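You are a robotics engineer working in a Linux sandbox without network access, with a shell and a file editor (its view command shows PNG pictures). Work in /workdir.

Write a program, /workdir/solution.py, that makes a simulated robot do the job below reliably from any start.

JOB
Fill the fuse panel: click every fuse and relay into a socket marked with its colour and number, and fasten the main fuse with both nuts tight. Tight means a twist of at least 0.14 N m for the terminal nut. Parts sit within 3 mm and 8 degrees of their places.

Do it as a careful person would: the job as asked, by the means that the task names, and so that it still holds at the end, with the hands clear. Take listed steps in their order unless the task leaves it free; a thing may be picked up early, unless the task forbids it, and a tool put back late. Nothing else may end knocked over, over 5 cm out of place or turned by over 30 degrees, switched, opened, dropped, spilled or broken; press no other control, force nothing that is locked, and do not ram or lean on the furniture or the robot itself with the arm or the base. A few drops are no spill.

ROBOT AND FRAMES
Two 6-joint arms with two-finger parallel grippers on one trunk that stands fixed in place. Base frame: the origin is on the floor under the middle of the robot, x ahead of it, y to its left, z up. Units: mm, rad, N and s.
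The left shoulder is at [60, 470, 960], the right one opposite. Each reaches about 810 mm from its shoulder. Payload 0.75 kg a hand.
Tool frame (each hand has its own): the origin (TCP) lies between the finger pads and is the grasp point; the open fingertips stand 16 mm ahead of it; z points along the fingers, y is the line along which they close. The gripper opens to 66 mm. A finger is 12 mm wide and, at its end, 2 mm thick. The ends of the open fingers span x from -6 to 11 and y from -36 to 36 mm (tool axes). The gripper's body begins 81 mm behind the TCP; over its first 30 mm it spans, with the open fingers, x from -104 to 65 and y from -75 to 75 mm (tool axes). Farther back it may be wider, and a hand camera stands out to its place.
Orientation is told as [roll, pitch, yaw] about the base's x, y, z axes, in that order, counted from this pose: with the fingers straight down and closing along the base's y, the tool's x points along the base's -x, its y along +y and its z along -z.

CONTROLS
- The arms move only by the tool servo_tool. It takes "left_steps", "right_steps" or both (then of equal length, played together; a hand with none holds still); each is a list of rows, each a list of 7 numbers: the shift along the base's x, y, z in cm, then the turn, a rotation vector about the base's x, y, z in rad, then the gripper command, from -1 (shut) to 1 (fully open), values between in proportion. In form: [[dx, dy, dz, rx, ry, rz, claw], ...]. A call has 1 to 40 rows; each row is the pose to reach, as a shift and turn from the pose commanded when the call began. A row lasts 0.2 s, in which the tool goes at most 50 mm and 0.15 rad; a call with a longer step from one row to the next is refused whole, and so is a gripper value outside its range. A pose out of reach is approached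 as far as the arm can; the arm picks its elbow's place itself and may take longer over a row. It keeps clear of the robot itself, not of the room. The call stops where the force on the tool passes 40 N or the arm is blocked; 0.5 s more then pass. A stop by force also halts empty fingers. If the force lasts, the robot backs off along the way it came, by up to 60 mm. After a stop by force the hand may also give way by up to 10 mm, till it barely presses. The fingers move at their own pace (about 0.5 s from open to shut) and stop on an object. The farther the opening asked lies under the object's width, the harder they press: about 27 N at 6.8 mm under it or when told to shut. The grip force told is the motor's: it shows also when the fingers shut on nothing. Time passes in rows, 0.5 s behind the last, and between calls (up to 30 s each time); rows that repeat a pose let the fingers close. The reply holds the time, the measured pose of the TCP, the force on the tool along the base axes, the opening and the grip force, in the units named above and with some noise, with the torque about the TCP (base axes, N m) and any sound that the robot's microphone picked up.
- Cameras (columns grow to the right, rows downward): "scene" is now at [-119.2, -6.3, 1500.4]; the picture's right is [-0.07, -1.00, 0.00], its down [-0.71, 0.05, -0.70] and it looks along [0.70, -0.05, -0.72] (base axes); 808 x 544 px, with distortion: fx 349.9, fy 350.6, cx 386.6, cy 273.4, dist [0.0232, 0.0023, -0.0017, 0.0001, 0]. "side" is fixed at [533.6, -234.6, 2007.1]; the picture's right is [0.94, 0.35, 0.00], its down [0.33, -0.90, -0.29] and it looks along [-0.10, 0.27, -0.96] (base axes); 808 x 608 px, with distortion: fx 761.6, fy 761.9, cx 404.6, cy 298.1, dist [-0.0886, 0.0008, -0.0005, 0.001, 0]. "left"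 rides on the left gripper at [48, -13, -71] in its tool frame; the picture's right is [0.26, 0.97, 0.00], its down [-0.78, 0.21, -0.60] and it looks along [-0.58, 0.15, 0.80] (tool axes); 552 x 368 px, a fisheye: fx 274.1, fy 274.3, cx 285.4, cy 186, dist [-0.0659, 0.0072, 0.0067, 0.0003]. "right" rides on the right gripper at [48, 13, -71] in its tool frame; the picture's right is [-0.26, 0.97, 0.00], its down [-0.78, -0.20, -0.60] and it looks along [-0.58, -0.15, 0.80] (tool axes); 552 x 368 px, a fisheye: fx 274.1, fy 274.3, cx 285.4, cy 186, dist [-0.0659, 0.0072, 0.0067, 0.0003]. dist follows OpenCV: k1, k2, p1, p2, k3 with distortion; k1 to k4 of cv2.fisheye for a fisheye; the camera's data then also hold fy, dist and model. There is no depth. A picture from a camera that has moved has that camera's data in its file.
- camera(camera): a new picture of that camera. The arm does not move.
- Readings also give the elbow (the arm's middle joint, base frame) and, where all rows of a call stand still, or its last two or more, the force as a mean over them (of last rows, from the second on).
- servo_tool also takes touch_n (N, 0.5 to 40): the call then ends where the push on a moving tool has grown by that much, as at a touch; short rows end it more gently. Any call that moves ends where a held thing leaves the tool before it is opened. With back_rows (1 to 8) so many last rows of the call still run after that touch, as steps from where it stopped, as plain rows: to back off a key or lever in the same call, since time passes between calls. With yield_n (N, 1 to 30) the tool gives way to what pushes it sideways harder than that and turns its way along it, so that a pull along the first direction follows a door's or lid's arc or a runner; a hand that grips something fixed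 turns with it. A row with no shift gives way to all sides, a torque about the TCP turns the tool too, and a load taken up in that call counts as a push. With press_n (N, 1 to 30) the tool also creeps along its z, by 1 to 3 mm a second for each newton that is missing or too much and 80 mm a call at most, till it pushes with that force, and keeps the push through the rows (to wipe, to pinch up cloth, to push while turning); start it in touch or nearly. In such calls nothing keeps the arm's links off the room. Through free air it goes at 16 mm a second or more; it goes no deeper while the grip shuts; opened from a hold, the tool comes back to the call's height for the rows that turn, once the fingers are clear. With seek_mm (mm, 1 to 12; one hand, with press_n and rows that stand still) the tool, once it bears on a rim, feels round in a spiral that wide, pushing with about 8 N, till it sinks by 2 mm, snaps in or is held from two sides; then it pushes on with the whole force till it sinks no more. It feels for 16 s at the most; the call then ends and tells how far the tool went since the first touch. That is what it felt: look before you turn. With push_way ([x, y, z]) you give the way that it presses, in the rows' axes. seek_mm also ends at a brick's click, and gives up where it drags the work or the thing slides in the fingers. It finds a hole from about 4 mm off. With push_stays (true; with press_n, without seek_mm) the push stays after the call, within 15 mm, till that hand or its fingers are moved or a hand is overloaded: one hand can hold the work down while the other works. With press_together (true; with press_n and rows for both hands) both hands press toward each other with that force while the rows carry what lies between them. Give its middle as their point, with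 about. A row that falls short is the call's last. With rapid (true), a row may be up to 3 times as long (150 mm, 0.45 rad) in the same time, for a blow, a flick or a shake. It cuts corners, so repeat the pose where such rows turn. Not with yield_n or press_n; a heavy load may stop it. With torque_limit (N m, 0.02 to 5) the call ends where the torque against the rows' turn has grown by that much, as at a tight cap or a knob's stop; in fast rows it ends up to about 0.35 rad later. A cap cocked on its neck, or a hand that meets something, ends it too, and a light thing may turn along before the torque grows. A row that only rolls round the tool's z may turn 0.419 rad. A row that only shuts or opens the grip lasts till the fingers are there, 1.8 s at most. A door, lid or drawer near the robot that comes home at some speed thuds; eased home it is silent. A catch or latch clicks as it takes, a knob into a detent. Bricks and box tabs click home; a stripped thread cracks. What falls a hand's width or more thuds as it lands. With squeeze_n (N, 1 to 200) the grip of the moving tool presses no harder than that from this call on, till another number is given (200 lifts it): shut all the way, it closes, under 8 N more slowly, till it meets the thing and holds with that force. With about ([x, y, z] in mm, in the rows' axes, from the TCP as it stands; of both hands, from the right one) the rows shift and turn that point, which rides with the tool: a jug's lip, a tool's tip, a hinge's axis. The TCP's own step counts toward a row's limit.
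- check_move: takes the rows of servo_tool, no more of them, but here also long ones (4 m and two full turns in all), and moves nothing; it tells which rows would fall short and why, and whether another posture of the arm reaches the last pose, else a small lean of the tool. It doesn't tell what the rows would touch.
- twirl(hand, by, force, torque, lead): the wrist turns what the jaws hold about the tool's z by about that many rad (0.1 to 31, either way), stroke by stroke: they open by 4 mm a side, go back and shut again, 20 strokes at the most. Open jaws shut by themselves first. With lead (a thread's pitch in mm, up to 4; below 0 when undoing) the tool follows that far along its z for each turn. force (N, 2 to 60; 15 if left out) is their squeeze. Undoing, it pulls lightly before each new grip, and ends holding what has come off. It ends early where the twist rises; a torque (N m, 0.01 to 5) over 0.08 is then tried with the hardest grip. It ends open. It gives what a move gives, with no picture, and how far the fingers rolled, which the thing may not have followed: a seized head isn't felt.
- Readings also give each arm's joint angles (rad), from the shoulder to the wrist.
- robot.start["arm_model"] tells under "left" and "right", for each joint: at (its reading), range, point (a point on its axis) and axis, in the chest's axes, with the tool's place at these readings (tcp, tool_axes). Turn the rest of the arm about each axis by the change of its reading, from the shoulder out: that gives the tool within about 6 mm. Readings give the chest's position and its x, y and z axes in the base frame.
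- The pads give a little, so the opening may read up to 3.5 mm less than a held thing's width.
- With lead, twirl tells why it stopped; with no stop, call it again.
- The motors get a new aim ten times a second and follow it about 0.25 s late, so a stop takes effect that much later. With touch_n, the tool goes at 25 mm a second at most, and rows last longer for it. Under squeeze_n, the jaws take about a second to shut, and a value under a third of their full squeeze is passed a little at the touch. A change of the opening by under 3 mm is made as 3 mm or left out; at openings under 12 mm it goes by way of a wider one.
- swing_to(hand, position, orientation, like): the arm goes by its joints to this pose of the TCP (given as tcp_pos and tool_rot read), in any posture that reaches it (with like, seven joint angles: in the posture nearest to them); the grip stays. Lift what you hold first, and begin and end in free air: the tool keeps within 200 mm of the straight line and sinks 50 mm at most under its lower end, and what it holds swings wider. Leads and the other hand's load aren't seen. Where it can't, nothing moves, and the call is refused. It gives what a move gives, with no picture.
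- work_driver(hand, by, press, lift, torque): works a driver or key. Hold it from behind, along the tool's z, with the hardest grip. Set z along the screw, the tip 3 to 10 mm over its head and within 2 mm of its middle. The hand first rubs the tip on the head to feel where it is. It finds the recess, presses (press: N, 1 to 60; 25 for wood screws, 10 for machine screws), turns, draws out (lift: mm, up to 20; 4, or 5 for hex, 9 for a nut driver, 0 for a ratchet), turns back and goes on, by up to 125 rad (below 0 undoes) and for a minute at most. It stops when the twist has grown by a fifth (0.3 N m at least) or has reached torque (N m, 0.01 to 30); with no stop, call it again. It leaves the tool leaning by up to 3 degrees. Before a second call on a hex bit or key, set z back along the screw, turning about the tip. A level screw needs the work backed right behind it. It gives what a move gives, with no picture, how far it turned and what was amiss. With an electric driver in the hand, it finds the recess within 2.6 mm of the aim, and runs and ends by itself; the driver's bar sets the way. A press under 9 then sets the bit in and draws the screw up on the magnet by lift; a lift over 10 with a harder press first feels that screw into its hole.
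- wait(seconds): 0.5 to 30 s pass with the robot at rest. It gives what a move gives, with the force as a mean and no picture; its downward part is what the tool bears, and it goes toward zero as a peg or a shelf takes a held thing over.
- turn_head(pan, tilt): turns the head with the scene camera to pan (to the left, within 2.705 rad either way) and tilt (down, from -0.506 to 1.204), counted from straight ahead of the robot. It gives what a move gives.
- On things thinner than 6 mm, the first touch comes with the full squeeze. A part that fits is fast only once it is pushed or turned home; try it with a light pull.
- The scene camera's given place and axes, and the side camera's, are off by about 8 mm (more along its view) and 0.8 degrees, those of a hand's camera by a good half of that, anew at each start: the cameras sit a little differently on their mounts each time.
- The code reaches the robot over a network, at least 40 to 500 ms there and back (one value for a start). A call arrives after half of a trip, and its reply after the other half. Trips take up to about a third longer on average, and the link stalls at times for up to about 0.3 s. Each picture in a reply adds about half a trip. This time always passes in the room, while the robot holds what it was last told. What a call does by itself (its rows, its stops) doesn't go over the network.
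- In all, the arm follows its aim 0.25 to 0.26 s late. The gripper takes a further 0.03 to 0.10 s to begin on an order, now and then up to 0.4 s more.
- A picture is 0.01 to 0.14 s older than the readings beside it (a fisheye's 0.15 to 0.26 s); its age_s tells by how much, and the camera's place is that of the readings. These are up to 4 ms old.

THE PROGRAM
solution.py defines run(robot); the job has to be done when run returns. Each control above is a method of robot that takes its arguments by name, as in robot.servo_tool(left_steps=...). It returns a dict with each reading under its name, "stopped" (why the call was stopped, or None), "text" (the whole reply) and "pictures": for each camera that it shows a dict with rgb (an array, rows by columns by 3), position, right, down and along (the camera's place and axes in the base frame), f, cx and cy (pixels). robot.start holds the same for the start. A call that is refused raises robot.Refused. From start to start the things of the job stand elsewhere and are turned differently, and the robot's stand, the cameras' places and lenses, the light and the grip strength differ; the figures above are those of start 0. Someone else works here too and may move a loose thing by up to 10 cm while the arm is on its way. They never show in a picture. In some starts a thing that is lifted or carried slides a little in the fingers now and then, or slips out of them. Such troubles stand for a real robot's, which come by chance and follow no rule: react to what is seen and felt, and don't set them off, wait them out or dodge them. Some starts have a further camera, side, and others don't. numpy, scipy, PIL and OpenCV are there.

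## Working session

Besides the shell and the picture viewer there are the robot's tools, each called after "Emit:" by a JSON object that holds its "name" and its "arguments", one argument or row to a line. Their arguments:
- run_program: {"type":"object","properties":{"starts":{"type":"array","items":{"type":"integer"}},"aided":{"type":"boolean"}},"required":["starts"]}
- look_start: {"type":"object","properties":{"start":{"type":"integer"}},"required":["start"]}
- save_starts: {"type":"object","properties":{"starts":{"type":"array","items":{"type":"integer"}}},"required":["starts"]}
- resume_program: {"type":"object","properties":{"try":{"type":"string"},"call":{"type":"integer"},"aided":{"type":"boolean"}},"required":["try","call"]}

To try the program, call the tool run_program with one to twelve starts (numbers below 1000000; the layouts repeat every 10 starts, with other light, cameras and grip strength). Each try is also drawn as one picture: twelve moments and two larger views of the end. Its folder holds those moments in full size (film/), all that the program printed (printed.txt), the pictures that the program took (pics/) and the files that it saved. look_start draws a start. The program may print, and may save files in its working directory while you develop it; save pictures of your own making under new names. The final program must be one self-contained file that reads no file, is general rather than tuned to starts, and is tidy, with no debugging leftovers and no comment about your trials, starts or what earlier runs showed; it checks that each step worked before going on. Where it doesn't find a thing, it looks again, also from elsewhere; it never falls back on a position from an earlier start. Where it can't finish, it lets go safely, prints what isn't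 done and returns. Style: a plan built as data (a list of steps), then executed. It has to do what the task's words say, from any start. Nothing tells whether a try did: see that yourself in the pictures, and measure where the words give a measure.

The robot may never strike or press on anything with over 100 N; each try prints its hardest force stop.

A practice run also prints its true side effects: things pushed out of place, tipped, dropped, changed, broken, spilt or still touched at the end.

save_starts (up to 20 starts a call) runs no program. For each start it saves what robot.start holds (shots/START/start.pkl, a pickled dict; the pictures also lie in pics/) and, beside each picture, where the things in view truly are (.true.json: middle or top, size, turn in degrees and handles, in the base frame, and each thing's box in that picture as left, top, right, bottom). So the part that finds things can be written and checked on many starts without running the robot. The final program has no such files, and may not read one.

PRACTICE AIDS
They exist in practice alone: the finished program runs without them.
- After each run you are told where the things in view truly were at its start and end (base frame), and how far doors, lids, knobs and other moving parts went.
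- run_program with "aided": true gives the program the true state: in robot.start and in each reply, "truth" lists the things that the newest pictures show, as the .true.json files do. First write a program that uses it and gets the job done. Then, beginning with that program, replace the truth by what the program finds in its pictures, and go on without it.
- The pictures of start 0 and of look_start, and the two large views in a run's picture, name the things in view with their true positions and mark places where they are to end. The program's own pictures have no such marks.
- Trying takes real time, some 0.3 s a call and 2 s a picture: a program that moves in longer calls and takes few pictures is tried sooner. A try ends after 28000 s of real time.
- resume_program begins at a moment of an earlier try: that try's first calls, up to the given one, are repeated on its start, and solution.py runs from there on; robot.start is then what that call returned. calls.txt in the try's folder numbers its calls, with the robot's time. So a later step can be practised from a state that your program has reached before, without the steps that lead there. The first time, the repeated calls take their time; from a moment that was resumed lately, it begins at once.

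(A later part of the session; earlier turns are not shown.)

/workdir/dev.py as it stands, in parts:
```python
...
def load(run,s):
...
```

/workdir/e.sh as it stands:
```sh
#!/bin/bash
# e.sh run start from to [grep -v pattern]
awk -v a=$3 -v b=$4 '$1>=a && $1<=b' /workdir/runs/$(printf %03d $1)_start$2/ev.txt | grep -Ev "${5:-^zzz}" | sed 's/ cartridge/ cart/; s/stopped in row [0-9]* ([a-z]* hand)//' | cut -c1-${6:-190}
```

```bash
cd /workdir; python3 sm.py 30; cat x_dev.py; grep -n "def plan_strokes" -A48 src/g_plan.py
```

```text
40 [2557s] b6@156:172s F2Dp2i2 | b2@316:145s F2Dp2i | r16@444:40s p2Ti | r15@468:80s p3Ti | c13@544:88s p3Ti | c11@620:89s p3Ti | nut1@750:389s pi2L | nut2@941:481s pi5L4
41 [2480s] b7@137:92s p3Ti2 | b3@259:99s p2i3L | b2@299:67s pi3L | b1@325:96s p2i3L | r17@366:100s p2i3L | r14@462:216s p6t3F2T2i3L | c13@546:106s p3tFi | c11@606:67s p2tFi2 | c9@666:87s p3Ti | nut1@726:347s piSTX | nut1@1083:6s STX | nut1@1087:37s bSTX
43 [3372s] b8@114:113s p2i3L | b3@281:119s p8T4i2 | b2@351:217s F3D2p2i2 | b1@466:68s p2STFti2 | r16@522:375s p7t6F4i18L6S5A | r15@676:122s p3T2i2 | c13@775:78s p4T2i | c11@858:113s p2i3L | c10@903:93s p3Ti | main@978:134s p3tFi2L | nut2@1311:681s p3i26L22AT2X | nut2@1571:8s TX | nut2@1577:7s TX
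45 [3121s] find@51:256s t2 | b8@160:129s p3Ti2 | b5@249:211s p3i11S4L3t2F | b1@424:367s p4t3Fi21S8L8A | c11@750:80s p3Ti | c10@790:84s p3t2Fi | c9@831:80s p3Ti | main@871:83s p3Ti
47 [4082s] find@49:205s t5 | b8@165:345s p4i18L8S5A3T2 | b4@393:270s p14t2F2T9b2Si2 | r16@656:285s Fb8t5TX | r15@810:833s p5i71L25S6bA5TX | r14@1180:156s Fb3p3tTi | c13@1249:81s p2bi | c11@1318:134s p4tFTbi3L2 | c10@1383:91s p2Ti | r16@1462:265s Fb6t5TX | r16@1643:69s Fbp2ti2 | main@1679:113s p2t2Fi3L2 | nut1@1720:51s piTX | nut2@1748:76s piTX | nut1@1782:15s TX | nut2@1791:28s STX | nut1@1808:15s TX
48 [2471s] b8@108:110s p3t2Fi | b6@162:143s F2Dp2i2 | b1@316:339s p5i20L6At | r14@520:57s p2t2Fi | c13@546:105s p4T2i2 | c9@667:82s p3Ti | nut1@725:312s piSTX | nut2@884:482s pib | nut1@1143:6s STX | nut1@1147:33s bSTX
# ---- dev only: logging, checkpoints
import pickle, time as _time, traceback, io, os
np.set_printoptions(suppress=True,linewidth=220)
wrap=lambda a,period=2*np.pi:(a+period/2)%period-period/2
M6=np.array([1,1,1,1e3,1e3,1e3]); _G=globals()
class Rec:
    def __init__(s,robot,n=0): s.robot=robot; s.start=robot.start; s.n=n; s.log=[]; s.t=0; s.Refused=robot.Refused
    def __getattr__(s,name):
        f=getattr(s.robot,name)
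        def call(**k):
            r=f(**k); s.n+=1; s.t=r.get('t',s.t)
            s.log.append(dict(n=s.n,name=name,args=k,r={a:b for a,b in r.items() if a not in('pictures','truth','text')}))
            if r.get('heard'): ev('HEARD',r['heard'])
            if r.get('stopped') and 'press_n' not in k: ev('STOP',r['stopped'])
            return r
        return call
class DEV: robot=None; f=None; V=[]; last=None; depth=0; done=[]; stats={}
def ev(*a):
    DEV.f.write(f'{DEV.robot.n} {DEV.robot.t:.0f} '+' '.join(str(x) for x in a)+'\n'); DEV.f.flush(); DEV.stats[a[0]]=DEV.stats.get(a[0],0)+1
def r1(x,n=1): return ','.join(f'{v:.{n}f}' for v in np.ravel(x))
def r6(T): x=untwist(T); return r1(x[:3])+' '+r1(np.degrees(x[3:]))
def tdesc(T): return 'lean%.0f%s az%.0f'%(np.degrees(np.arccos(np.clip(-T[2,2],-1,1))),'h' if T[2,0]>0 else 'l',np.degrees(heading(-T[:3,2])))
class Pk(pickle.Pickler):
    def persistent_id(s,o):
        if isinstance(o,type) and (_G.get(o.__name__) is o or o is _Job) and o.__name__!='Rotation': return 'c:'+o.__name__
        if isinstance(o,Rec): return 'robot'
class Up(pickle.Unpickler):
    def persistent_load(s,p): return DEV.robot if p=='robot' else _G[p[2:]]
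def checkpoint(job):
    views,job.views=job.views,[]
    for a in job.arms: a.reply={k:v for k,v in a.reply.items() if k not in('pictures','truth')}
    with open(f'c{DEV.robot.n}.pkl','wb') as f: Pk(f).dump((job,DEV.done,DEV.robot.n))
    job.views=views
def wrapm(cls,name,pre=None,post=None):
    f=getattr(cls,name) if cls else _G[name]
    def g(*a,**k):
        x=pre(*a,**k) if pre else None
        r=f(*a,**k)
        if post: post(r,x,*a,**k)
        return r
    if cls: setattr(cls,name,g)
    else: _G[name]=g
def _look(v,x,arm):
    v.n,v.h,v.fits=DEV.robot.n,arm.side,[]; DEV.V.append(v.__dict__ and {'n':v.n}); v.meta=DEV.V[-1]; v.meta.update(h=v.h,q=v.q,opening=v.opening,neutral=v.neutral,fits=v.fits,T=v.T,tool=v.tool,mount=arm.mount)
wrapm(Arm,'look',post=_look)
def _pf(r,x,arm,v,*a,**k):
    if not hasattr(v,'pf') or r.good>1.3*v.pf[0]: v.pf=(r.good,r.seen,untwist(r.X))
wrapm(None,'fit_panel',post=_pf)
def _look2(v,x,job,arm): v.meta.update(T=v.T,tool=v.tool,pf=v.pf,placed=v.placed,parts=[(p.kind,p.colour,p.T) for p in job.room.parts if p.T is not None]); DEV.view=v
wrapm(Eyes,'look',post=_look2)
def _fit(r,x,kind,T,views,*a,**k):
    DEV.last=r
    if len(views)==1 and hasattr(views[0],'fits'): views[0].fits.append((kind,r[0],r[1].good,r[1].seen))
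wrapm(None,'fit_part',post=_fit)
def pfs(v): return 'panel %d/%d %s'%(v.pf[0],v.pf[1],r1(v.pf[2][:3])) if v.pf[1]>30 else ''
wrapm(Eyes,'track',pre=lambda j,p,*a:p.T,post=lambda r,T,j,p,vs,*a:(len(vs)==1 or not r) and ev('track' if r else 'TRACKFAIL',p.name,f'{DEV.last[1].good}/{DEV.last[1].seen}',r1((DEV.last[0]-T)[:3,3]),r1(np.degrees(rotvec(DEV.last[0]@inv(T)))),pfs(vs[-1]) if vs else 'noviews'))
wrapm(None,'fit_held',post=lambda r,x,*a:setattr(DEV,'held',r[1]))
wrapm(Hands,'gauge',pre=lambda j,p,*a:p.H,post=lambda v,H,j,p,*a:ev('gauge',p.name,'%d/%d'%(DEV.held.good,DEV.held.seen),'d%.1f'%DEV.held.X[2,3],'n%d'%len(v.fits),r6(shift(-FINGERTIP)@p.H@inv(H)@shift(FINGERTIP)),'op',p.arm.opening,pfs(v)))
wrapm(Hands,'pick',pre=lambda j,p,l:ev('pick',p.name,l.arm.side,l.width,r1(p.middle,0),tdesc(l.source@l.G),'sl%.0f'%l.arm.slack(l.source@l.G),'->',r1(l.target[:3,3],0),tdesc(l.target@l.G),'last' if l.last else ''))
wrapm(Hands,'put_down',pre=lambda j,p,T,*a:ev('put',p.name,r1(T[:3,3],0),tdesc(T@inv(p.H))))
wrapm(Hands,'hover',post=lambda r,x,j,p,T,*h:r or ev('HOVERFAIL',p.name,'sl%.0f'%p.arm.slack(T@inv(p.H))))
wrapm(Hands,'set_aside',pre=lambda j,p:ev('ASIDE',p.name))
wrapm(Job,'lift_off',pre=lambda j,p,*a:ev('LIFTOFF',p.name))
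wrapm(Hands,'release',pre=lambda j,p:ev('release',p.name,r6(p.arm.tool@p.H)))
wrapm(Hands,'drag',pre=lambda j,p,d:ev('DRAG',p.name,r1(p.middle,0)),post=lambda r,x,j,p,d:ev('dragged',r1(p.middle,0)))
wrapm(None,'plan_drag',post=lambda r,x,room,a,p,o:ev('dragplan',round(r[0],1),*(() if r[1] is None else (tdesc(r[1]),r1(r[2],0),o,'sl%.0f'%a.slack(r[1])))))
wrapm(None,'plan_strokes',post=lambda r,x,*a:ev('strokes',r[0].side,tdesc(r[1]),len(r[2]),r[3]))
wrapm(Hands,'back_off',pre=lambda j:ev('BACKOFF','op',j.busy.opening))
wrapm(Eyes,'find',pre=lambda j,p,n,**k:ev('FIND',p.name,r1(n,0)),post=lambda r,x,j,p,n,**k:ev('found',r1(p.middle,0),r1(p.T[2,:3],2),p.level))
wrapm(Eyes,'follow_panel',pre=lambda j,M:ev('rebase',r6(M)))
wrapm(Eyes,'recheck_panel',pre=lambda j,a:ev('RECHECK'))
wrapm(None,'measure',post=lambda r,x,*a:DEV.m.append(r[0]))
wrapm(None,'detect',pre=lambda *a,**k:setattr(DEV,'m',[]),post=lambda r,x,p,*a,**k:ev('detect' if r else 'undetected',p.name,r1(sorted(DEV.m)[::-1][:3],2),*((r1(p.middle,0),r1(p.T[2,:3],2)) if r else ())))
wrapm(Eyes,'take_stock',post=lambda r,x,j,*a:ev('stock',len(j.views),[r1(h.T[:2,3],0)+'@%.0f'%np.degrees(heading(h.T[:3,0])) for h in j.room.holders],[p.name for p in j.room.parts if p.T is None]))
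wrapm(Job,'press',pre=lambda j,p,g,*a,**k:r6(shift(-g[:3,3])@p.arm.tool@p.H@pose(g[:3,:3].T)),post=lambda r,x,j,p,g,*a,**k:ev('press',p.name,tdesc(p.arm.tool),x,'=>',r6(shift(-g[:3,3])@p.arm.tool@p.H@pose(g[:3,:3].T)),'CLICK' if p.arm.clicked else '','' if len(a)>1 and a[1] else 'plain','F',r1(DEV.robot.log[-2]['r'][p.arm.side+'_contact_force'],0),(DEV.robot.log[-2]['r']['stopped'] or '').split(': ',1)[-1].replace('it sank and bears again, or is held from two sides; the commanded pose is now the measured one','sank')[:70]))
def _grip(a,o):
    if o>0 and a.claw==-1 and a.load is None and hasattr(DEV,'view') and DEV.view.fits and DEV.view.fits[-1][0]=='nut': ev('stroke','z%.1f'%DEV.view.fits[-1][1][2,3],'%d/%d'%DEV.view.fits[-1][2:],'tw%.2f'%(np.dot(a.reply[a.side+'_moment'],a.read[:3,2])/a.read[2,2]),'op',a.opening,r1(apply(a.tool,FINGERTIP)),'F',r1(a.reply[a.side+'_contact_force'],0))
wrapm(Arm,'grip',pre=_grip,post=lambda r,x,a,o:o==0 and a.load is None and not(DEV.view.fits and DEV.view.fits[-1][0]=='nut' and DEV.view.fits[-1][1][2,3]>3) and ev('grip','op',a.opening,'F',a.reply[a.side+'_grip_force'],r1(apply(a.tool,FINGERTIP))))
def _probe(r,x,job,stud):
    nut=job.nut_on(stud); arm,G,az,opening=DEV.strokes
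    tools=lambda A,l=0:[shift(*STUDS[stud],nut.T[2,3]+l)@pose(rz(a))@G for a in A]
    if not PROBE: return
    travel(arm,job.room,tools(az,15)[0],opening); job.look(arm); arm.glide(tools(az)[0],5); play=arm.play
    for lim,closed in PROBE:
        if closed: arm.grip(0)
        arm.play=lambda c,o=None,**k:play(c,o,torque_limit=lim)
        try: arm.follow([arm.joints_for(T) for T in tools(az)],26)
        except Trouble: pass
        del arm.play
        rr=[c['r'] for c in DEV.robot.log if 'torque_limit' in c['args']][-1]
        ev('probe',lim,closed,rr['stopped'],r1(rr[arm.side+'_moment'],2),'tw%.2f'%(np.dot(rr[arm.side+'_moment'],arm.read[:3,2])/arm.read[2,2]),'az%.2f'%wrap(heading(-arm.tool[:3,2])-az[0]))
        arm.grip(opening); now=az[0]+wrap(heading(-arm.tool[:3,2])-az[0]); arm.follow([arm.joints_for(T) for T in tools([a for a in az[::-1] if a>now-.05] or az[:1])],26)
    arm.glide(above(arm.tool,25),8)
PROBE=[]
wrapm(None,'plan_strokes',post=lambda r,x,*a:setattr(DEV,'strokes',r))
_fasten=Job.fasten
def _f2(job,stud):
    _fasten(job,stud); _probe(0,0,job,stud)
PLAN=[(v,[(t,_f2 if f is _fasten else f,*a) for t,f,*a in st]) for v,st in PLAN]
def _tr(s,*a): Exception.__init__(s,*a); ev('TROUBLE',*a)
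Trouble.__init__=_tr
_attempt,_run,_Job=attempt,run,Job
def attempt(job,step):
    if step[0] in DEV.done: return None
    if STOP_AT and STOP_AT in step[0] or DEV.robot.t>T_MAX: raise SystemExit
    def act(*a):
        try: step[1](*a)
        except Trouble: raise
        except Exception: ev('CRASH',traceback.format_exc()[-900:]); raise
    checkpoint(job); ev('STEP',step[0]); r=_attempt(job,(step[0],act,*step[2:]))
    if r is None: DEV.done.append(step[0])
    else: ev('FAILED',step[0],r)
    return r
RESUME={}; STOP_AT=None; T_MAX=7000
def run(robot):
    DEV.robot=Rec(robot); DEV.f=open('ev.txt','w'); t=_time.time(); global Job
    key=RESUME.get('path')
    if key:
        job,DEV.done,DEV.robot.n=Up(open(key,'rb')).load(); Job=lambda r:job
        for p in job.room.parts: p.__dict__={**Part(0,0).__dict__,**p.__dict__}
        for a in job.arms: a.push=np.zeros(3)
    try: _run(DEV.robot)
    except SystemExit: pass
    except Exception: ev('CRASH',traceback.format_exc()); print(traceback.format_exc()[-700:])
    finally:
        pickle.dump(dict(V=DEV.V,log=DEV.robot.log),open('log.pkl','wb'))
        import resource; print(resource.getrusage(0).ru_maxrss//1024,'MB',len(DEV.done),'steps',round(DEV.robot.t),'s',round(_time.time()-t),'real',{k:v for k,v in DEV.stats.items() if k.isupper() and k not in('STEP','HEARD') or k in('press','rebase')})
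336:def plan_strokes(room, arms, nut):
337-    """How to turn a nut on its stud: the arm, the grasp, the azimuths of one clockwise stroke, and the opening."""
338-    best = (np.inf,)
339-    angles, down = np.arange(1.2, -1.21, -0.1), shift(*nut.T[:2, 3], NUT_SEAT)
340-    for arm, lean, low, opening in itertools.product(arms, np.arange(0.4, 0.9, 0.07), (True, False), (31, 28)):
341-        R, azimuths = leaning(0, lean, low), angles + heading(arm.shoulder - down[:3, 3])
342-        G = pose(R, (0, 0, 12.5) - R @ (FINGERTIP - 2 * EZ))
343-        tools = np.array([down @ pose(rz(azimuth)) @ G for azimuth in azimuths])
344-        slack = arm.slack(tools)
345-        cost = np.where(slack > 3, np.exp(-np.abs(slack) / 12), np.inf) + room.crowding(arm, tools, opening, nut)
346-        for count in range(7, 17):
347-            worst = np.lib.stride_tricks.sliding_window_view(cost, count).max(1)
348-            total = worst.min() + 60 / count + 2 * lean + 0.5 * (opening < 31)
349-            best = min(best, (total, arm, G, azimuths[worst.argmin():][:count], opening), key=first)
350-    if np.isinf(best[0]):
351-        raise Trouble("there is no room to turn the nut")
352-    return best[1:]
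353-
354-
```

```bash
cd /workdir; ./e.sh 30 48 725 1150 '^zzz' 150
```

```text
725 1638 STEP fasten nut 1
725 1638 pick brass nut right 20 115,-240,-3 lean45h az-119 sl40 -> 5,-48,13 lean45h az-105 last
728 1647 track brass nut 35/48 -2.2,-2.5,-0.8 0.1,-0.0,0.2 
730 1648 track brass nut 36/51 -1.1,-0.4,-0.9 0.0,0.0,0.0 
732 1652 grip op 18.9 F 32.7 111.9,-240.1,-7.4
734 1653 gauge brass nut 44/48 d-3.3 n1 1.7,-0.0,-1.3 -0.0,-0.1,-0.0 op 18.9 
737 1657 gauge brass nut 37/44 d5.1 n1 -2.5,-0.0,1.0 -0.0,-0.0,-0.0 op 18.9 panel 181/181 0.3,0.2,0.5
740 1671 press brass nut lean48h az-105 -0.2,2.8,9.9 0.4,-0.5,0.4 => -1.0,2.6,1.8 2.1,-1.5,0.6   F -8,-7,-1 sank
741 1671 gauge brass nut 35/47 d1.6 n10 -1.5,-0.0,1.0 0.2,-15.2,0.5 op 18.6 panel 165/165 0.0,-0.3,-0.4
741 1671 release brass nut 4.9,-48.7,13.7 -12.7,1.3,-14.5
741 1671 stroke z15.7 29/49 tw0.00 op 18.6 6.2,-43.7,23.8 F -0,1,-0
743 1675 strokes left lean23l az-0 16 31
750 1690 stroke z13.1 56/70 tw0.03 op 18.9 3.8,-51.5,22.9 F -13,8,-0
755 1700 stroke z12.4 52/73 tw0.02 op 18.9 3.7,-51.1,22.8 F -15,9,-1
760 1709 stroke z12.5 56/71 tw-0.02 op 18.9 4.0,-49.9,22.9 F -14,9,0
765 1719 stroke z11.9 50/72 tw0.07 op 18.6 3.9,-49.6,22.6 F -14,8,-0
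770 1729 stroke z12.0 55/72 tw0.00 op 18.3 4.2,-49.1,22.6 F -14,8,1
775 1738 stroke z11.2 51/72 tw0.03 op 18.6 3.7,-50.5,22.7 F -13,9,0
780 1748 stroke z11.3 58/71 tw0.09 op 18.6 3.9,-50.4,21.8 F -14,8,0
785 1758 stroke z10.9 51/72 tw0.01 op 18.6 4.1,-49.2,22.0 F -14,10,1
790 1768 stroke z11.1 56/71 tw0.07 op 18.6 4.0,-49.9,21.3 F -14,9,1
795 1778 stroke z10.5 56/72 tw0.06 op 18.9 4.2,-49.3,21.5 F -13,9,1
800 1787 stroke z10.8 55/71 tw0.08 op 18.9 4.1,-49.6,21.0 F -12,8,1
805 1797 stroke z10.2 58/72 tw0.04 op 18.6 4.3,-49.5,21.0 F -14,9,1
810 1806 stroke z10.0 58/71 tw0.08 op 18.6 3.8,-50.3,20.1 F -13,7,-0
815 1815 stroke z9.7 49/72 tw0.05 op 18.3 4.1,-49.9,20.9 F -14,9,1
820 1826 stroke z9.9 56/72 tw0.05 op 18.6 4.0,-49.7,21.0 F -14,9,1
825 1836 stroke z9.2 47/71 tw0.09 op 18.6 3.8,-50.2,20.6 F -12,8,-0
830 1846 stroke z9.0 55/71 tw0.16 op 18.6 4.0,-49.7,20.1 F -14,8,2
835 1856 stroke z8.7 50/71 tw0.01 op 18.9 4.0,-49.9,19.4 F -14,8,3
840 1866 stroke z8.7 54/71 tw0.09 op 18.9 4.2,-49.7,18.6 F -14,8,2
845 1876 stroke z8.2 46/72 tw0.05 op 18.9 3.9,-50.5,18.7 F -15,10,-0
850 1885 stroke z8.2 57/71 tw0.04 op 18.6 4.1,-50.3,18.8 F -14,9,0
855 1896 stroke z7.8 48/72 tw0.03 op 18.6 4.4,-49.4,18.5 F -14,10,0
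860 1906 stroke z7.4 58/71 tw0.05 op 18.6 4.2,-50.1,18.8 F -14,10,3
865 1916 stroke z7.3 50/71 tw0.07 op 18.6 3.8,-50.5,19.0 F -16,10,3
870 1925 stroke z7.1 60/71 tw0.09 op 18.6 3.8,-50.6,19.3 F -15,10,2
875 1935 stroke z6.8 50/71 tw0.17 op 18.9 3.1,-52.4,18.4 F -13,7,2
880 1946 STOP : the held thing left the tool; the commanded pose is now the measured one
881 1946 TROUBLE the left arm was stopped: : the held thing left the tool; the commanded pose is now the measured one
881 1946 BACKOFF op 0.0
882 1947 stroke z7.1 44/63 tw0.02 op 0.0 13.5,-36.8,12.4 F 1,-1,1
884 1950 FAILED fasten nut 1 the left arm was stopped: : the held thing left the tool; the commanded pose is now the measured one
884 1950 STEP fasten nut 2
884 1950 pick brass nut right 20 116,-178,-2 lean39h az-165 sl31 -> 5,-98,13 lean39h az-105 last
887 1960 track brass nut 39/44 -2.3,-4.8,-1.0 -0.1,-0.0,0.1 
889 1962 track brass nut 36/45 -0.0,-0.1,-1.1 0.1,-0.0,0.0 
892 1966 grip op 18.6 F 33.4 116.1,-182.5,-5.4
894 1968 gauge brass nut 38/43 d-4.1 n1 1.6,0.1,-1.6 0.1,0.1,0.1 op 18.6 
898 1980 gauge brass nut 36/41 d-1.5 n1 0.2,-0.0,-0.2 0.0,0.2,0.0 op 18.6 panel 151/152 -1.1,1.3,0.0
901 2000 press brass nut lean41h az-103 -2.0,-0.1,6.8 -0.1,0.2,0.5 => -1.3,1.5,-1.7 2.7,-0.8,2.0   F 8,8,8 
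902 2000 gauge brass nut 28/40 d-0.9 n1 0.5,-0.3,0.0 -0.2,-0.1,-0.1 op 18.3 panel 130/130 0.2,-0.4,-0.6
902 2000 release brass nut 5.4,-97.2,11.0 2.6,-0.4,-13.1
902 2000 stroke z11.7 28/40 tw-0.05 op 18.3 5.7,-96.2,18.7 F 2,1,-1
904 2004 strokes right lean39l az-0 14 31
911 2018 stroke z12.6 31/64 tw0.01 op 18.6 6.8,-97.3,24.9 F -6,-11,1
916 2028 stroke z12.7 55/78 tw0.03 op 18.9 5.0,-97.8,23.9 F -11,-16,2
921 2036 stroke z12.3 32/64 tw-0.00 op 18.6 5.6,-97.5,23.5 F -8,-13,1
926 2046 stroke z12.4 56/78 tw0.04 op 18.9 6.4,-97.4,24.3 F -8,-13,2
931 2054 stroke z11.8 44/78 tw0.07 op 18.3 5.5,-97.5,25.3 F -12,-15,5
936 2064 stroke z11.9 54/77 tw0.03 op 18.9 6.0,-97.3,22.2 F -9,-13,2
941 2072 stroke z11.5 37/64 tw0.02 op 18.3 5.2,-97.6,23.3 F -10,-14,3
946 2081 stroke z11.6 54/78 tw-0.01 op 18.9 5.9,-97.5,22.1 F -8,-13,2
951 2090 stroke z11.2 34/64 tw0.09 op 18.3 5.1,-97.7,23.3 F -10,-16,4
956 2099 stroke z11.3 54/76 tw0.00 op 18.9 6.9,-97.2,23.7 F -6,-11,3
961 2108 stroke z10.7 37/64 tw0.03 op 18.6 5.6,-97.6,22.9 F -7,-12,2
966 2117 stroke z10.7 46/65 tw0.03 op 18.9 4.9,-97.5,20.9 F -10,-15,3
971 2126 stroke z10.2 36/64 tw-0.01 op 18.6 5.5,-97.2,20.9 F -6,-11,1
976 2134 stroke z10.4 57/78 tw-0.01 op 18.9 5.3,-97.4,21.1 F -10,-13,3
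981 2143 stroke z9.8 30/64 tw0.01 op 18.6 5.8,-97.3,21.7 F -6,-10,1
986 2152 stroke z9.8 57/79 tw-0.01 op 18.9 6.4,-96.9,20.8 F -5,-9,0
991 2161 stroke z9.4 37/64 tw-0.04 op 18.6 5.7,-97.2,21.0 F -9,-13,2
996 2170 stroke z9.6 50/78 tw-0.05 op 18.9 6.3,-97.4,21.0 F -8,-13,3
1001 2179 stroke z8.9 36/64 tw0.02 op 18.6 5.8,-97.1,20.7 F -8,-13,4
1006 2188 stroke z9.0 44/64 tw-0.02 op 18.9 5.3,-97.7,19.0 F -6,-10,1
1011 2197 stroke z8.5 35/64 tw0.00 op 18.3 4.8,-97.9,19.9 F -7,-12,3
1016 2206 stroke z8.5 47/65 tw-0.01 op 18.9 6.5,-96.3,19.8 F -6,-9,0
1021 2215 stroke z8.2 36/64 tw-0.01 op 18.6 5.8,-96.9,19.7 F -7,-10,2
1026 2224 stroke z7.9 60/78 tw0.06 op 18.9 6.0,-97.0,18.0 F -6,-11,2
1031 2233 stroke z7.8 36/64 tw0.00 op 18.3 4.9,-97.6,18.8 F -7,-13,2
1036 2242 stroke z7.6 42/64 tw-0.02 op 18.9 6.7,-96.5,17.8 F -4,-8,0
1041 2251 stroke z7.3 37/62 tw-0.00 op 18.6 4.9,-97.1,18.6 F -7,-12,2
1046 2260 stroke z7.3 60/79 tw-0.00 op 18.9 6.4,-96.8,18.9 F -6,-11,2
1051 2269 stroke z6.9 36/64 tw0.21 op 18.6 5.9,-97.0,19.9 F -7,-14,3
1056 2278 stroke z6.7 46/64 tw0.16 op 18.6 6.5,-96.8,18.7 F -6,-11,2
1061 2287 stroke z6.8 32/64 tw0.12 op 18.6 5.1,-97.5,17.9 F -5,-10,2
1066 2296 stroke z6.9 37/56 tw0.17 op 18.6 5.0,-97.5,17.6 F -6,-10,1
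1071 2304 stroke z6.7 34/64 tw0.07 op 18.6 5.6,-97.3,17.2 F -6,-11,2
1076 2313 stroke z6.8 42/60 tw0.08 op 18.6 5.7,-96.5,18.2 F -6,-11,2
1081 2322 stroke z6.6 35/62 tw0.11 op 18.6 6.3,-96.4,18.2 F -6,-11,2
1086 2331 stroke z6.9 55/78 tw0.05 op 18.6 6.2,-96.9,19.0 F -6,-12,3
1091 2340 stroke z6.7 36/64 tw0.07 op 18.6 6.2,-96.9,18.5 F -5,-12,3
1096 2349 stroke z6.8 47/65 tw0.09 op 18.6 5.8,-97.0,18.1 F -6,-12,4
1101 2358 stroke z6.7 37/64 tw0.09 op 18.6 4.7,-97.6,16.6 F -5,-12,2
1106 2367 stroke z6.7 45/65 tw0.11 op 18.6 7.0,-96.2,18.3 F -5,-12,2
1111 2376 stroke z6.7 34/64 tw0.11 op 18.6 6.8,-96.2,18.0 F -4,-12,2
1116 2385 stroke z6.9 50/74 tw0.11 op 18.6 8.1,-95.9,18.5 F -4,-11,2
1121 2394 stroke z6.7 36/64 tw0.15 op 18.6 8.3,-96.1,18.5 F -4,-10,2
1126 2403 stroke z7.0 52/73 tw0.17 op 18.6 8.7,-96.1,18.3 F -6,-13,3
1131 2412 stroke z6.8 35/64 tw0.28 op 18.6 9.8,-95.5,19.7 F -6,-13,3
1136 2421 stroke z7.1 39/72 tw0.18 op 18.6 10.1,-95.5,18.5 F -5,-14,4
1139 2425 rebase -3.6,-3.6,0.0 0.2,0.2,-1.0
1141 2430 stroke z6.8 35/64 tw0.21 op 18.6 10.8,-95.8,18.7 F -6,-13,3
1143 2432 STEP fasten nut 1
1143 2432 strokes left lean23l az-0 16 31
1144 2434 STOP : the force on the tool passed its limit at 40 N (the readings are from after the stop); the commanded pose is now the measured one
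1145 2435 TROUBLE the right arm was stopped: : the force on the tool passed its limit at 40 N (the readings are from after the stop); the commanded po
1145 2435 BACKOFF op 65.4
1147 2438 FAILED fasten nut 1 the right arm was stopped: : the force on the tool passed its limit at 40 N (the readings are from after the stop); the 
1147 2438 STEP fasten nut 1
1147 2438 strokes left lean23l az-0 16 31
1150 2445 rebase -6.8,-9.1,-0.4 0.0,-0.1,-4.2
```

```bash
cd /workdir; cat src/b_model.py; sed -n 1,119p src/a_geo.py | grep -n "^def \|^[A-Z_]* =" ; cat ov.py ck.py
```

```text
# ----------------------------------------------------------------------------------------------
# Dimensions of the panel, the parts and the gripper.
# ----------------------------------------------------------------------------------------------

BENCH = -30.0
HOLDER_TOP = -11.0
# The two wooden holders: size of the top, and middles of the slots in it.
HOLDERS = (((210.0, 112.0), [(x, y) for x in (35.8, -20.2, -76.2) for y in (40, 0, -40) if (x, y) != (35.8, -40)]),
           ((210.0, 134.0), []))

# Size of each body. A part's own frame has its origin under the middle of the body, as it is fitted.
BODY = {"blade": (29.0, 9.0, 21.5), "cartridge": (15.0, 12.0, 28.0), "relay": (26.0, 22.0, 24.0),
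        "main": (17.0, 25.0, 14.0), "nut": (18.0, 18.0, 14.0)}
PINS = {"blade": 12.5, "cartridge": 0.0, "relay": 12.0, "main": 0.0, "nut": 0.0}
SUNK = {"cartridge": 14.0, "relay": 12.0}        # how deep they stand in the tray
POCKET = {"blade": 7.0, "cartridge": 11.0, "relay": 3.0}

# Kind, socket middle and label middle.
SOCKETS = ([("blade", (-47.6, 105.25 - 29 * i), (-72.0, 105.3 - 29 * i)) for i in range(8)]
           + [("cartridge", (7.25, 107.7 - 29 * i), (-11.2, 107.7 - 29 * i)) for i in range(5)]
           + [("relay", (59.15, 84.7 - 54 * i), (36.17, 84.65 - 54 * i)) for i in range(4)])
LABELS = [(*label, 15.1, 24.1) for _, _, label in SOCKETS] + [(-14.7, -73.0, 9.1, 44.1)]
STUDS = np.array([(5.1, -48.1), (5.1, -98.1)])
STUD_TOP, COLLAR_TOP = 20.0, 5.0
MAIN_HOME = pose(rz(np.pi / 2), (*STUDS.mean(0), 3.0))
NUT_START, NUT_SEAT = 12.8, 7.0             # height of a nut where its thread takes, and where it is down
TIGHT = 0.16                                # N m

# Sections of a finger along the tool's z: z, x from, x to, y from, y to (y outward from the tip's face).
FINGER = np.array([(16, -2.5, 7.5, 0.0, 1.7), (-20, -15.7, 15.0, 3.7, 17.3), (-40, -23.0, 20.0, 5.8, 25.0),
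                   (-47, -26.0, 29.0, 6.0, 27.0), (-60, -29.0, 31.0, 6.0, 28.0), (-81, -21.0, 23.0, 6.0, 28.0)])
FINGERTIP = np.array([2.5, 0.0, 16.0])
FULL_OPENING = 66.0


def lines(spec):
    """Turns (from, to, outward, count) into an array of (point, tangent, outward) along edges."""
    out = []
    for a, b, outward, count in spec:
        a, b = np.array(a, float), np.array(b, float)
        out += [[a + (b - a) * (i + 0.5) / count, unit(b - a), outward] for i in range(count)]
    return np.array(out, float).reshape(-1, 3, 3)


def moved(T, edges):
    return np.stack([apply(T, edges[:, 0]), edges[:, 1] @ T[:3, :3].T, edges[:, 2] @ T[:3, :3].T], 1)


def rectangle(x, y, length, width, sign=1):
    spec = []
    for s in (-1, 1):
        u, v = x + s * length / 2, y + s * width / 2
        spec.append(((u, y - 0.4 * width, 0), (u, y + 0.4 * width, 0), (s * sign, 0, 0), max(2, round(width / 4))))
        spec.append(((x - 0.4 * length, v, 0), (x + 0.4 * length, v, 0), (0, s * sign, 0), max(2, round(length / 4))))
    return lines(spec)


def circle(x, y, z, radius, count):
    """Edge points of a level circle; a negative radius makes it a hole."""
    a = np.arange(count) * 2 * np.pi / count
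    out = np.c_[np.cos(a), np.sin(a), 0 * a]
    return np.stack([(x, y, z) + radius * out, np.cross(EZ, out), out], 1)


LABEL_EDGES = np.concatenate([rectangle(*label) for label in LABELS])
SOCKET_EDGES = [rectangle(*middle, BODY[kind][0] + 0.55, BODY[kind][1] + 0.55, -1) for kind, middle, _ in SOCKETS]


def finger_edges(opening):
    """The straight edges of both fingers that outline them for the hand's camera."""
    spec = []
    for s in (-1, 1):
        y = s * (opening / 2 + 0.05)
        near, far = np.array([7.43, y, 16.0]), np.array([-2.41, y, 16.0])
        outer = near + s * 1.6 * EY
        back, front = np.array([-0.366, s * 0.104, -1]), np.array([0.205, s * 0.433, -1])
        spec += [(far + 2 * back, far + 50 * back, (0, -s, 0), 14),
                 (outer + 2 * front, outer + 30 * front, (0, s, 0.3), 12),
                 (near - 2 * EX, far + 1.5 * EX, (0, -s, 0), 6)]
    return lines(spec)


def tip_corners(opening):
    return finger_points(opening, FINGER[:1, 0]).reshape(-1, 3)


def finger_points(opening, heights, across=2):
    """Points on the outline of the fingers: array of (finger, height, point, xyz)."""
    x0, x1, y0, y1 = (np.interp(-heights, -FINGER[:, 0], FINGER[:, k])[:, None] for k in range(1, 5))
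    t = np.linspace(0, 1, across)
    u, v = np.r_[t, t, 0, 1], np.r_[0 * t, 0 * t + 1, 0.5, 0.5]
    x, y = x0 + (x1 - x0) * u, opening / 2 + y0 + (y1 - y0) * v
    return np.array([np.stack([x, s * y, heights[:, None] + 0 * x], -1) for s in (-1, 1)])


17:DOWN = np.diag([-1.0, 1.0, -1.0])
21:def pose(R=None, p=(0, 0, 0)):
29:def poses(R, p):
35:def shift(*p):
39:def inv(T):
43:def rot(vector):
47:def rotvec(R):
51:def rx(a):
55:def ry(a):
59:def rz(a):
63:def apply(T, P):
67:def apply_each(T, P):
72:def twist(x):
76:def untwist(T):
80:def adjoint(T):
86:def blend(A, B, t):
90:def unit(v):
94:def heading(v):
98:def nearest_rotation(M):
103:def first(items):
107:def leaning(azimuth, lean, camera_low=True):
from dev import *
import os,re
def getlog(run,s): return pickle.load(open(f'/workdir/runs/{run:03d}_start{s}/log.pkl','rb'))
def getview(run,s,m):
    d=f'/workdir/runs/{run:03d}_start{s}/pics/'
    calls=[int(l.split()[0]) for l in open(d+'../calls.txt') if 'camera' in l]; pics=sorted((f[:-4] for f in glob.glob(d+'*.png') if not os.path.basename(f).startswith('000_') and re.match(r'\d+_(left|right|scene|side)\.png',os.path.basename(f))),key=lambda f:int(os.path.basename(f).split('_')[0]))
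    v=View(loadpic(pics[calls.index(m['n'])-len(calls)])); v.bare=v.hidden.copy(); v.q,v.opening,v.neutral,v.T,v.tool,v.h,v.n=m['q'],m['opening'],m['neutral'],m['T'],m['tool'],m['h'],m['n']; v.mount=m['mount']; v.meta=m
    for finger in apply(inv(v.mount), finger_points(v.opening, FINGER[:, 0])[:, :, :4]):
        for a, b in zip(finger, finger[1:]): v.hidden |= v.cover(np.r_[a, b])
    return v
def views(run,s,ns):
    L=getlog(run,s); M={m['n']:m for m in L['V']}; return [getview(run,s,M[n]) for n in ns]
def overlay(v,k=2,panel=True):
    im=cv2.resize(v.rgb,None,fx=k,fy=k,interpolation=cv2.INTER_CUBIC)
    if panel:
        P=np.concatenate([LABEL_EDGES]+SOCKET_EDGES)[:,0]; P=P[apply(v.T,P)[:,2]>5]; draw(v,P,im,k,(0,255,255),1)
    for kind,T,g,n in v.meta['fits'][-1:]:
        e=part_edges(kind,apply(inv(T),v.eye)); draw(v,apply(T,e[:,0]),im,k,(255,0,255),1)
    cv2.putText(im,str(v.n),(5,20),0,.7,(255,255,255),2)
    return im
def crop(v,half=26,px=420,fit=-1,T=None,kind=None):
    if T is None: kind,T,g,n=v.meta['fits'][fit]
    c=apply(T,(0,0,5)); im,pr=zoom(v,c,half,px,up=-v.T[1,:3]); e=part_edges(kind,apply(inv(T),v.eye))
    dots(im,pr(apply(T,e[:,0])),r=1); cv2.putText(im,str(v.n),(5,20),0,.7,(255,255,255),2); return im
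if __name__=='__main__':
    run,s=int(sys.argv[2]),int(sys.argv[3]); V=views(run,s,[int(x) for x in sys.argv[4:]])
    if sys.argv[1]=='full': save('o',grid([overlay(v,1.5 if len(V)>1 else 2.5) for v in V],min(2,len(V))))
    else: save('o',grid([crop(v) for v in V],min(4,len(V))))
def survey_views(run,s):
    ev=[l.split() for l in open(f'/workdir/runs/{run:03d}_start{s}/ev.txt')]
    a=[int(e[0]) for e in ev if e[2:]==['STEP','find','the','parts']][0]; b=[int(e[0]) for e in ev if e[2]=='stock'][0]
    L=getlog(run,s); return [getview(run,s,m) for m in L['V'] if a<m['n']<=b]
from dev import *
_G=globals()
class Up(pickle.Unpickler):
    def persistent_load(s,p): return None if p=='robot' else _G[p[2:]]
def ck(run,s,n):
    job=Up(open(f'/workdir/runs/{run:03d}_start{s}/c{n}.pkl','rb')).load()[0]
    for p in job.room.parts: p.__dict__={**Part(0,0).__dict__,**p.__dict__}
    for a in job.arms: a.push=np.zeros(3)
    return job
def tdesc(T): return 'lean%.0f%s az%.0f'%(np.degrees(np.arccos(np.clip(-T[2,2],-1,1))),'h' if T[2,0]>0 else 'l',np.degrees(heading(-T[:3,2])))
```

```bash
cd /workdir; python3 - <<'E'
import pickle
L=pickle.load(open('runs/030_start48/log.pkl','rb'))
print([m['n'] for m in L['V'] if m['n']>850][:20], [m['n'] for m in L['V']][-14:])
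for c in L['log']:
    if c['n'] in (879,880,881,882,883) or 1140<=c['n']<=1152:
        r=c['r']; s='left' if c['n']<900 else 'right'
        print(c['n'],c['name'],len(c['args'].get(s+'_steps',[])),r.get(s+'_tcp_pos'),r.get(s+'_tool_rot'),r.get(s+'_contact_force'),r.get(s+'_opening'),r.get('stopped'))
E
python3 ov.py full 30 48 873 876 1137 1139 2>&1 | tail -1
```

```text
[852, 858, 862, 868, 872, 878, 887, 889, 894, 898, 902, 906, 909, 913, 919, 923, 929, 933, 939, 943] [1093, 1099, 1103, 1109, 1113, 1119, 1123, 1129, 1133, 1139, 1150, 1154, 1156, 1160]
879 servo_tool 2 [475.6, 83.9, 860.0] [-0.003, -0.377, -0.426] [-9.8, 8.4, 5.3] 18.3 None
880 servo_tool 13 [493.7, 96.4, 857.8] [0.0, -0.388, -1.702] [7.2, -4.4, 0.3] 0.0 stopped in row 11 (left hand): the held thing left the tool; the commanded pose is now the measured one
881 swing_to 0 [493.0, 96.6, 857.8] [-0.005, -0.386, -1.7] [-6.0, 4.5, -0.5] 0.0 None
882 swing_to 0 [493.1, 96.5, 857.9] [-0.004, -0.388, -1.7] [1.3, -1.0, 1.1] 0.0 None
883 servo_tool 2 [494.5, 99.8, 858.0] [-0.007, -0.384, -1.695] [-4.5, 2.7, -0.2] 6.0 None
1140 servo_tool 2 [480.9, 20.2, 864.5] [0.058, -0.684, 1.688] [-14.1, -10.2, 0.7] 18.3 None
1141 servo_tool 12 [482.5, 23.4, 861.9] [0.031, -0.679, 0.361] [-6.1, -13.2, 2.9] 18.6 None
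1142 servo_tool 2 [485.8, 20.3, 861.5] [0.028, -0.679, 0.351] [-4.4, -11.8, 3.4] 30.0 None
1143 servo_tool 5 [480.6, 18.3, 862.2] [0.002, -0.641, 0.372] [2.7, -0.8, -17.7] 30.9 None
1144 servo_tool 18 [481.8, -2.4, 863.5] [-0.042, -0.569, 0.396] [-17.2, -21.0, 4.9] 65.1 stopped in row 4 (right hand): the force on the tool passed its limit at 40 N (the readings are from after the stop); the commanded pose is now the measured one
1145 swing_to 0 [481.9, -2.7, 863.8] [-0.048, -0.569, 0.4] [-3.9, -5.1, 0.8] 65.4 None
1146 swing_to 0 [481.8, -2.8, 863.9] [-0.049, -0.567, 0.4] [-0.4, -1.6, 0.3] 65.7 None
1147 servo_tool 5 [481.4, -1.0, 886.8] [-0.047, -0.569, 0.405] [-1.6, -1.9, -4.5] 66.0 None
1148 servo_tool 17 [377.4, -494.0, 1022.0] [0.007, 0.019, -0.042] [8.2, 0.0, 2.1] 66.0 None
1149 servo_tool 0 [376.7, -494.1, 1021.7] [0.009, 0.021, -0.042] [6.7, 0.8, 1.4] 66.0 None
1150 camera 0 None None None None None
1151 servo_tool 0 [376.5, -494.2, 1021.6] [0.009, 0.021, -0.042] [6.3, 0.3, 0.7] 66.0 None
1152 servo_tool 0 [376.3, -494.2, 1021.6] [0.009, 0.021, -0.042] [5.7, 0.3, 0.7] 66.0 None
KeyError: 873
```

```bash
cd /workdir; python3 ov.py full 30 48 872 878 1133 1139 2>&1 | tail -1; cp v/o.png v/o1.png; ls runs/030_start48/film | head -30
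```

```text
00_0s.png
01_63s.png
02_125s.png
03_210s.png
04_377s.png
05_614s.png
06_857s.png
07_1191s.png
08_1473s.png
09_1812s.png
10_2117s.png
11_2474s.png
```

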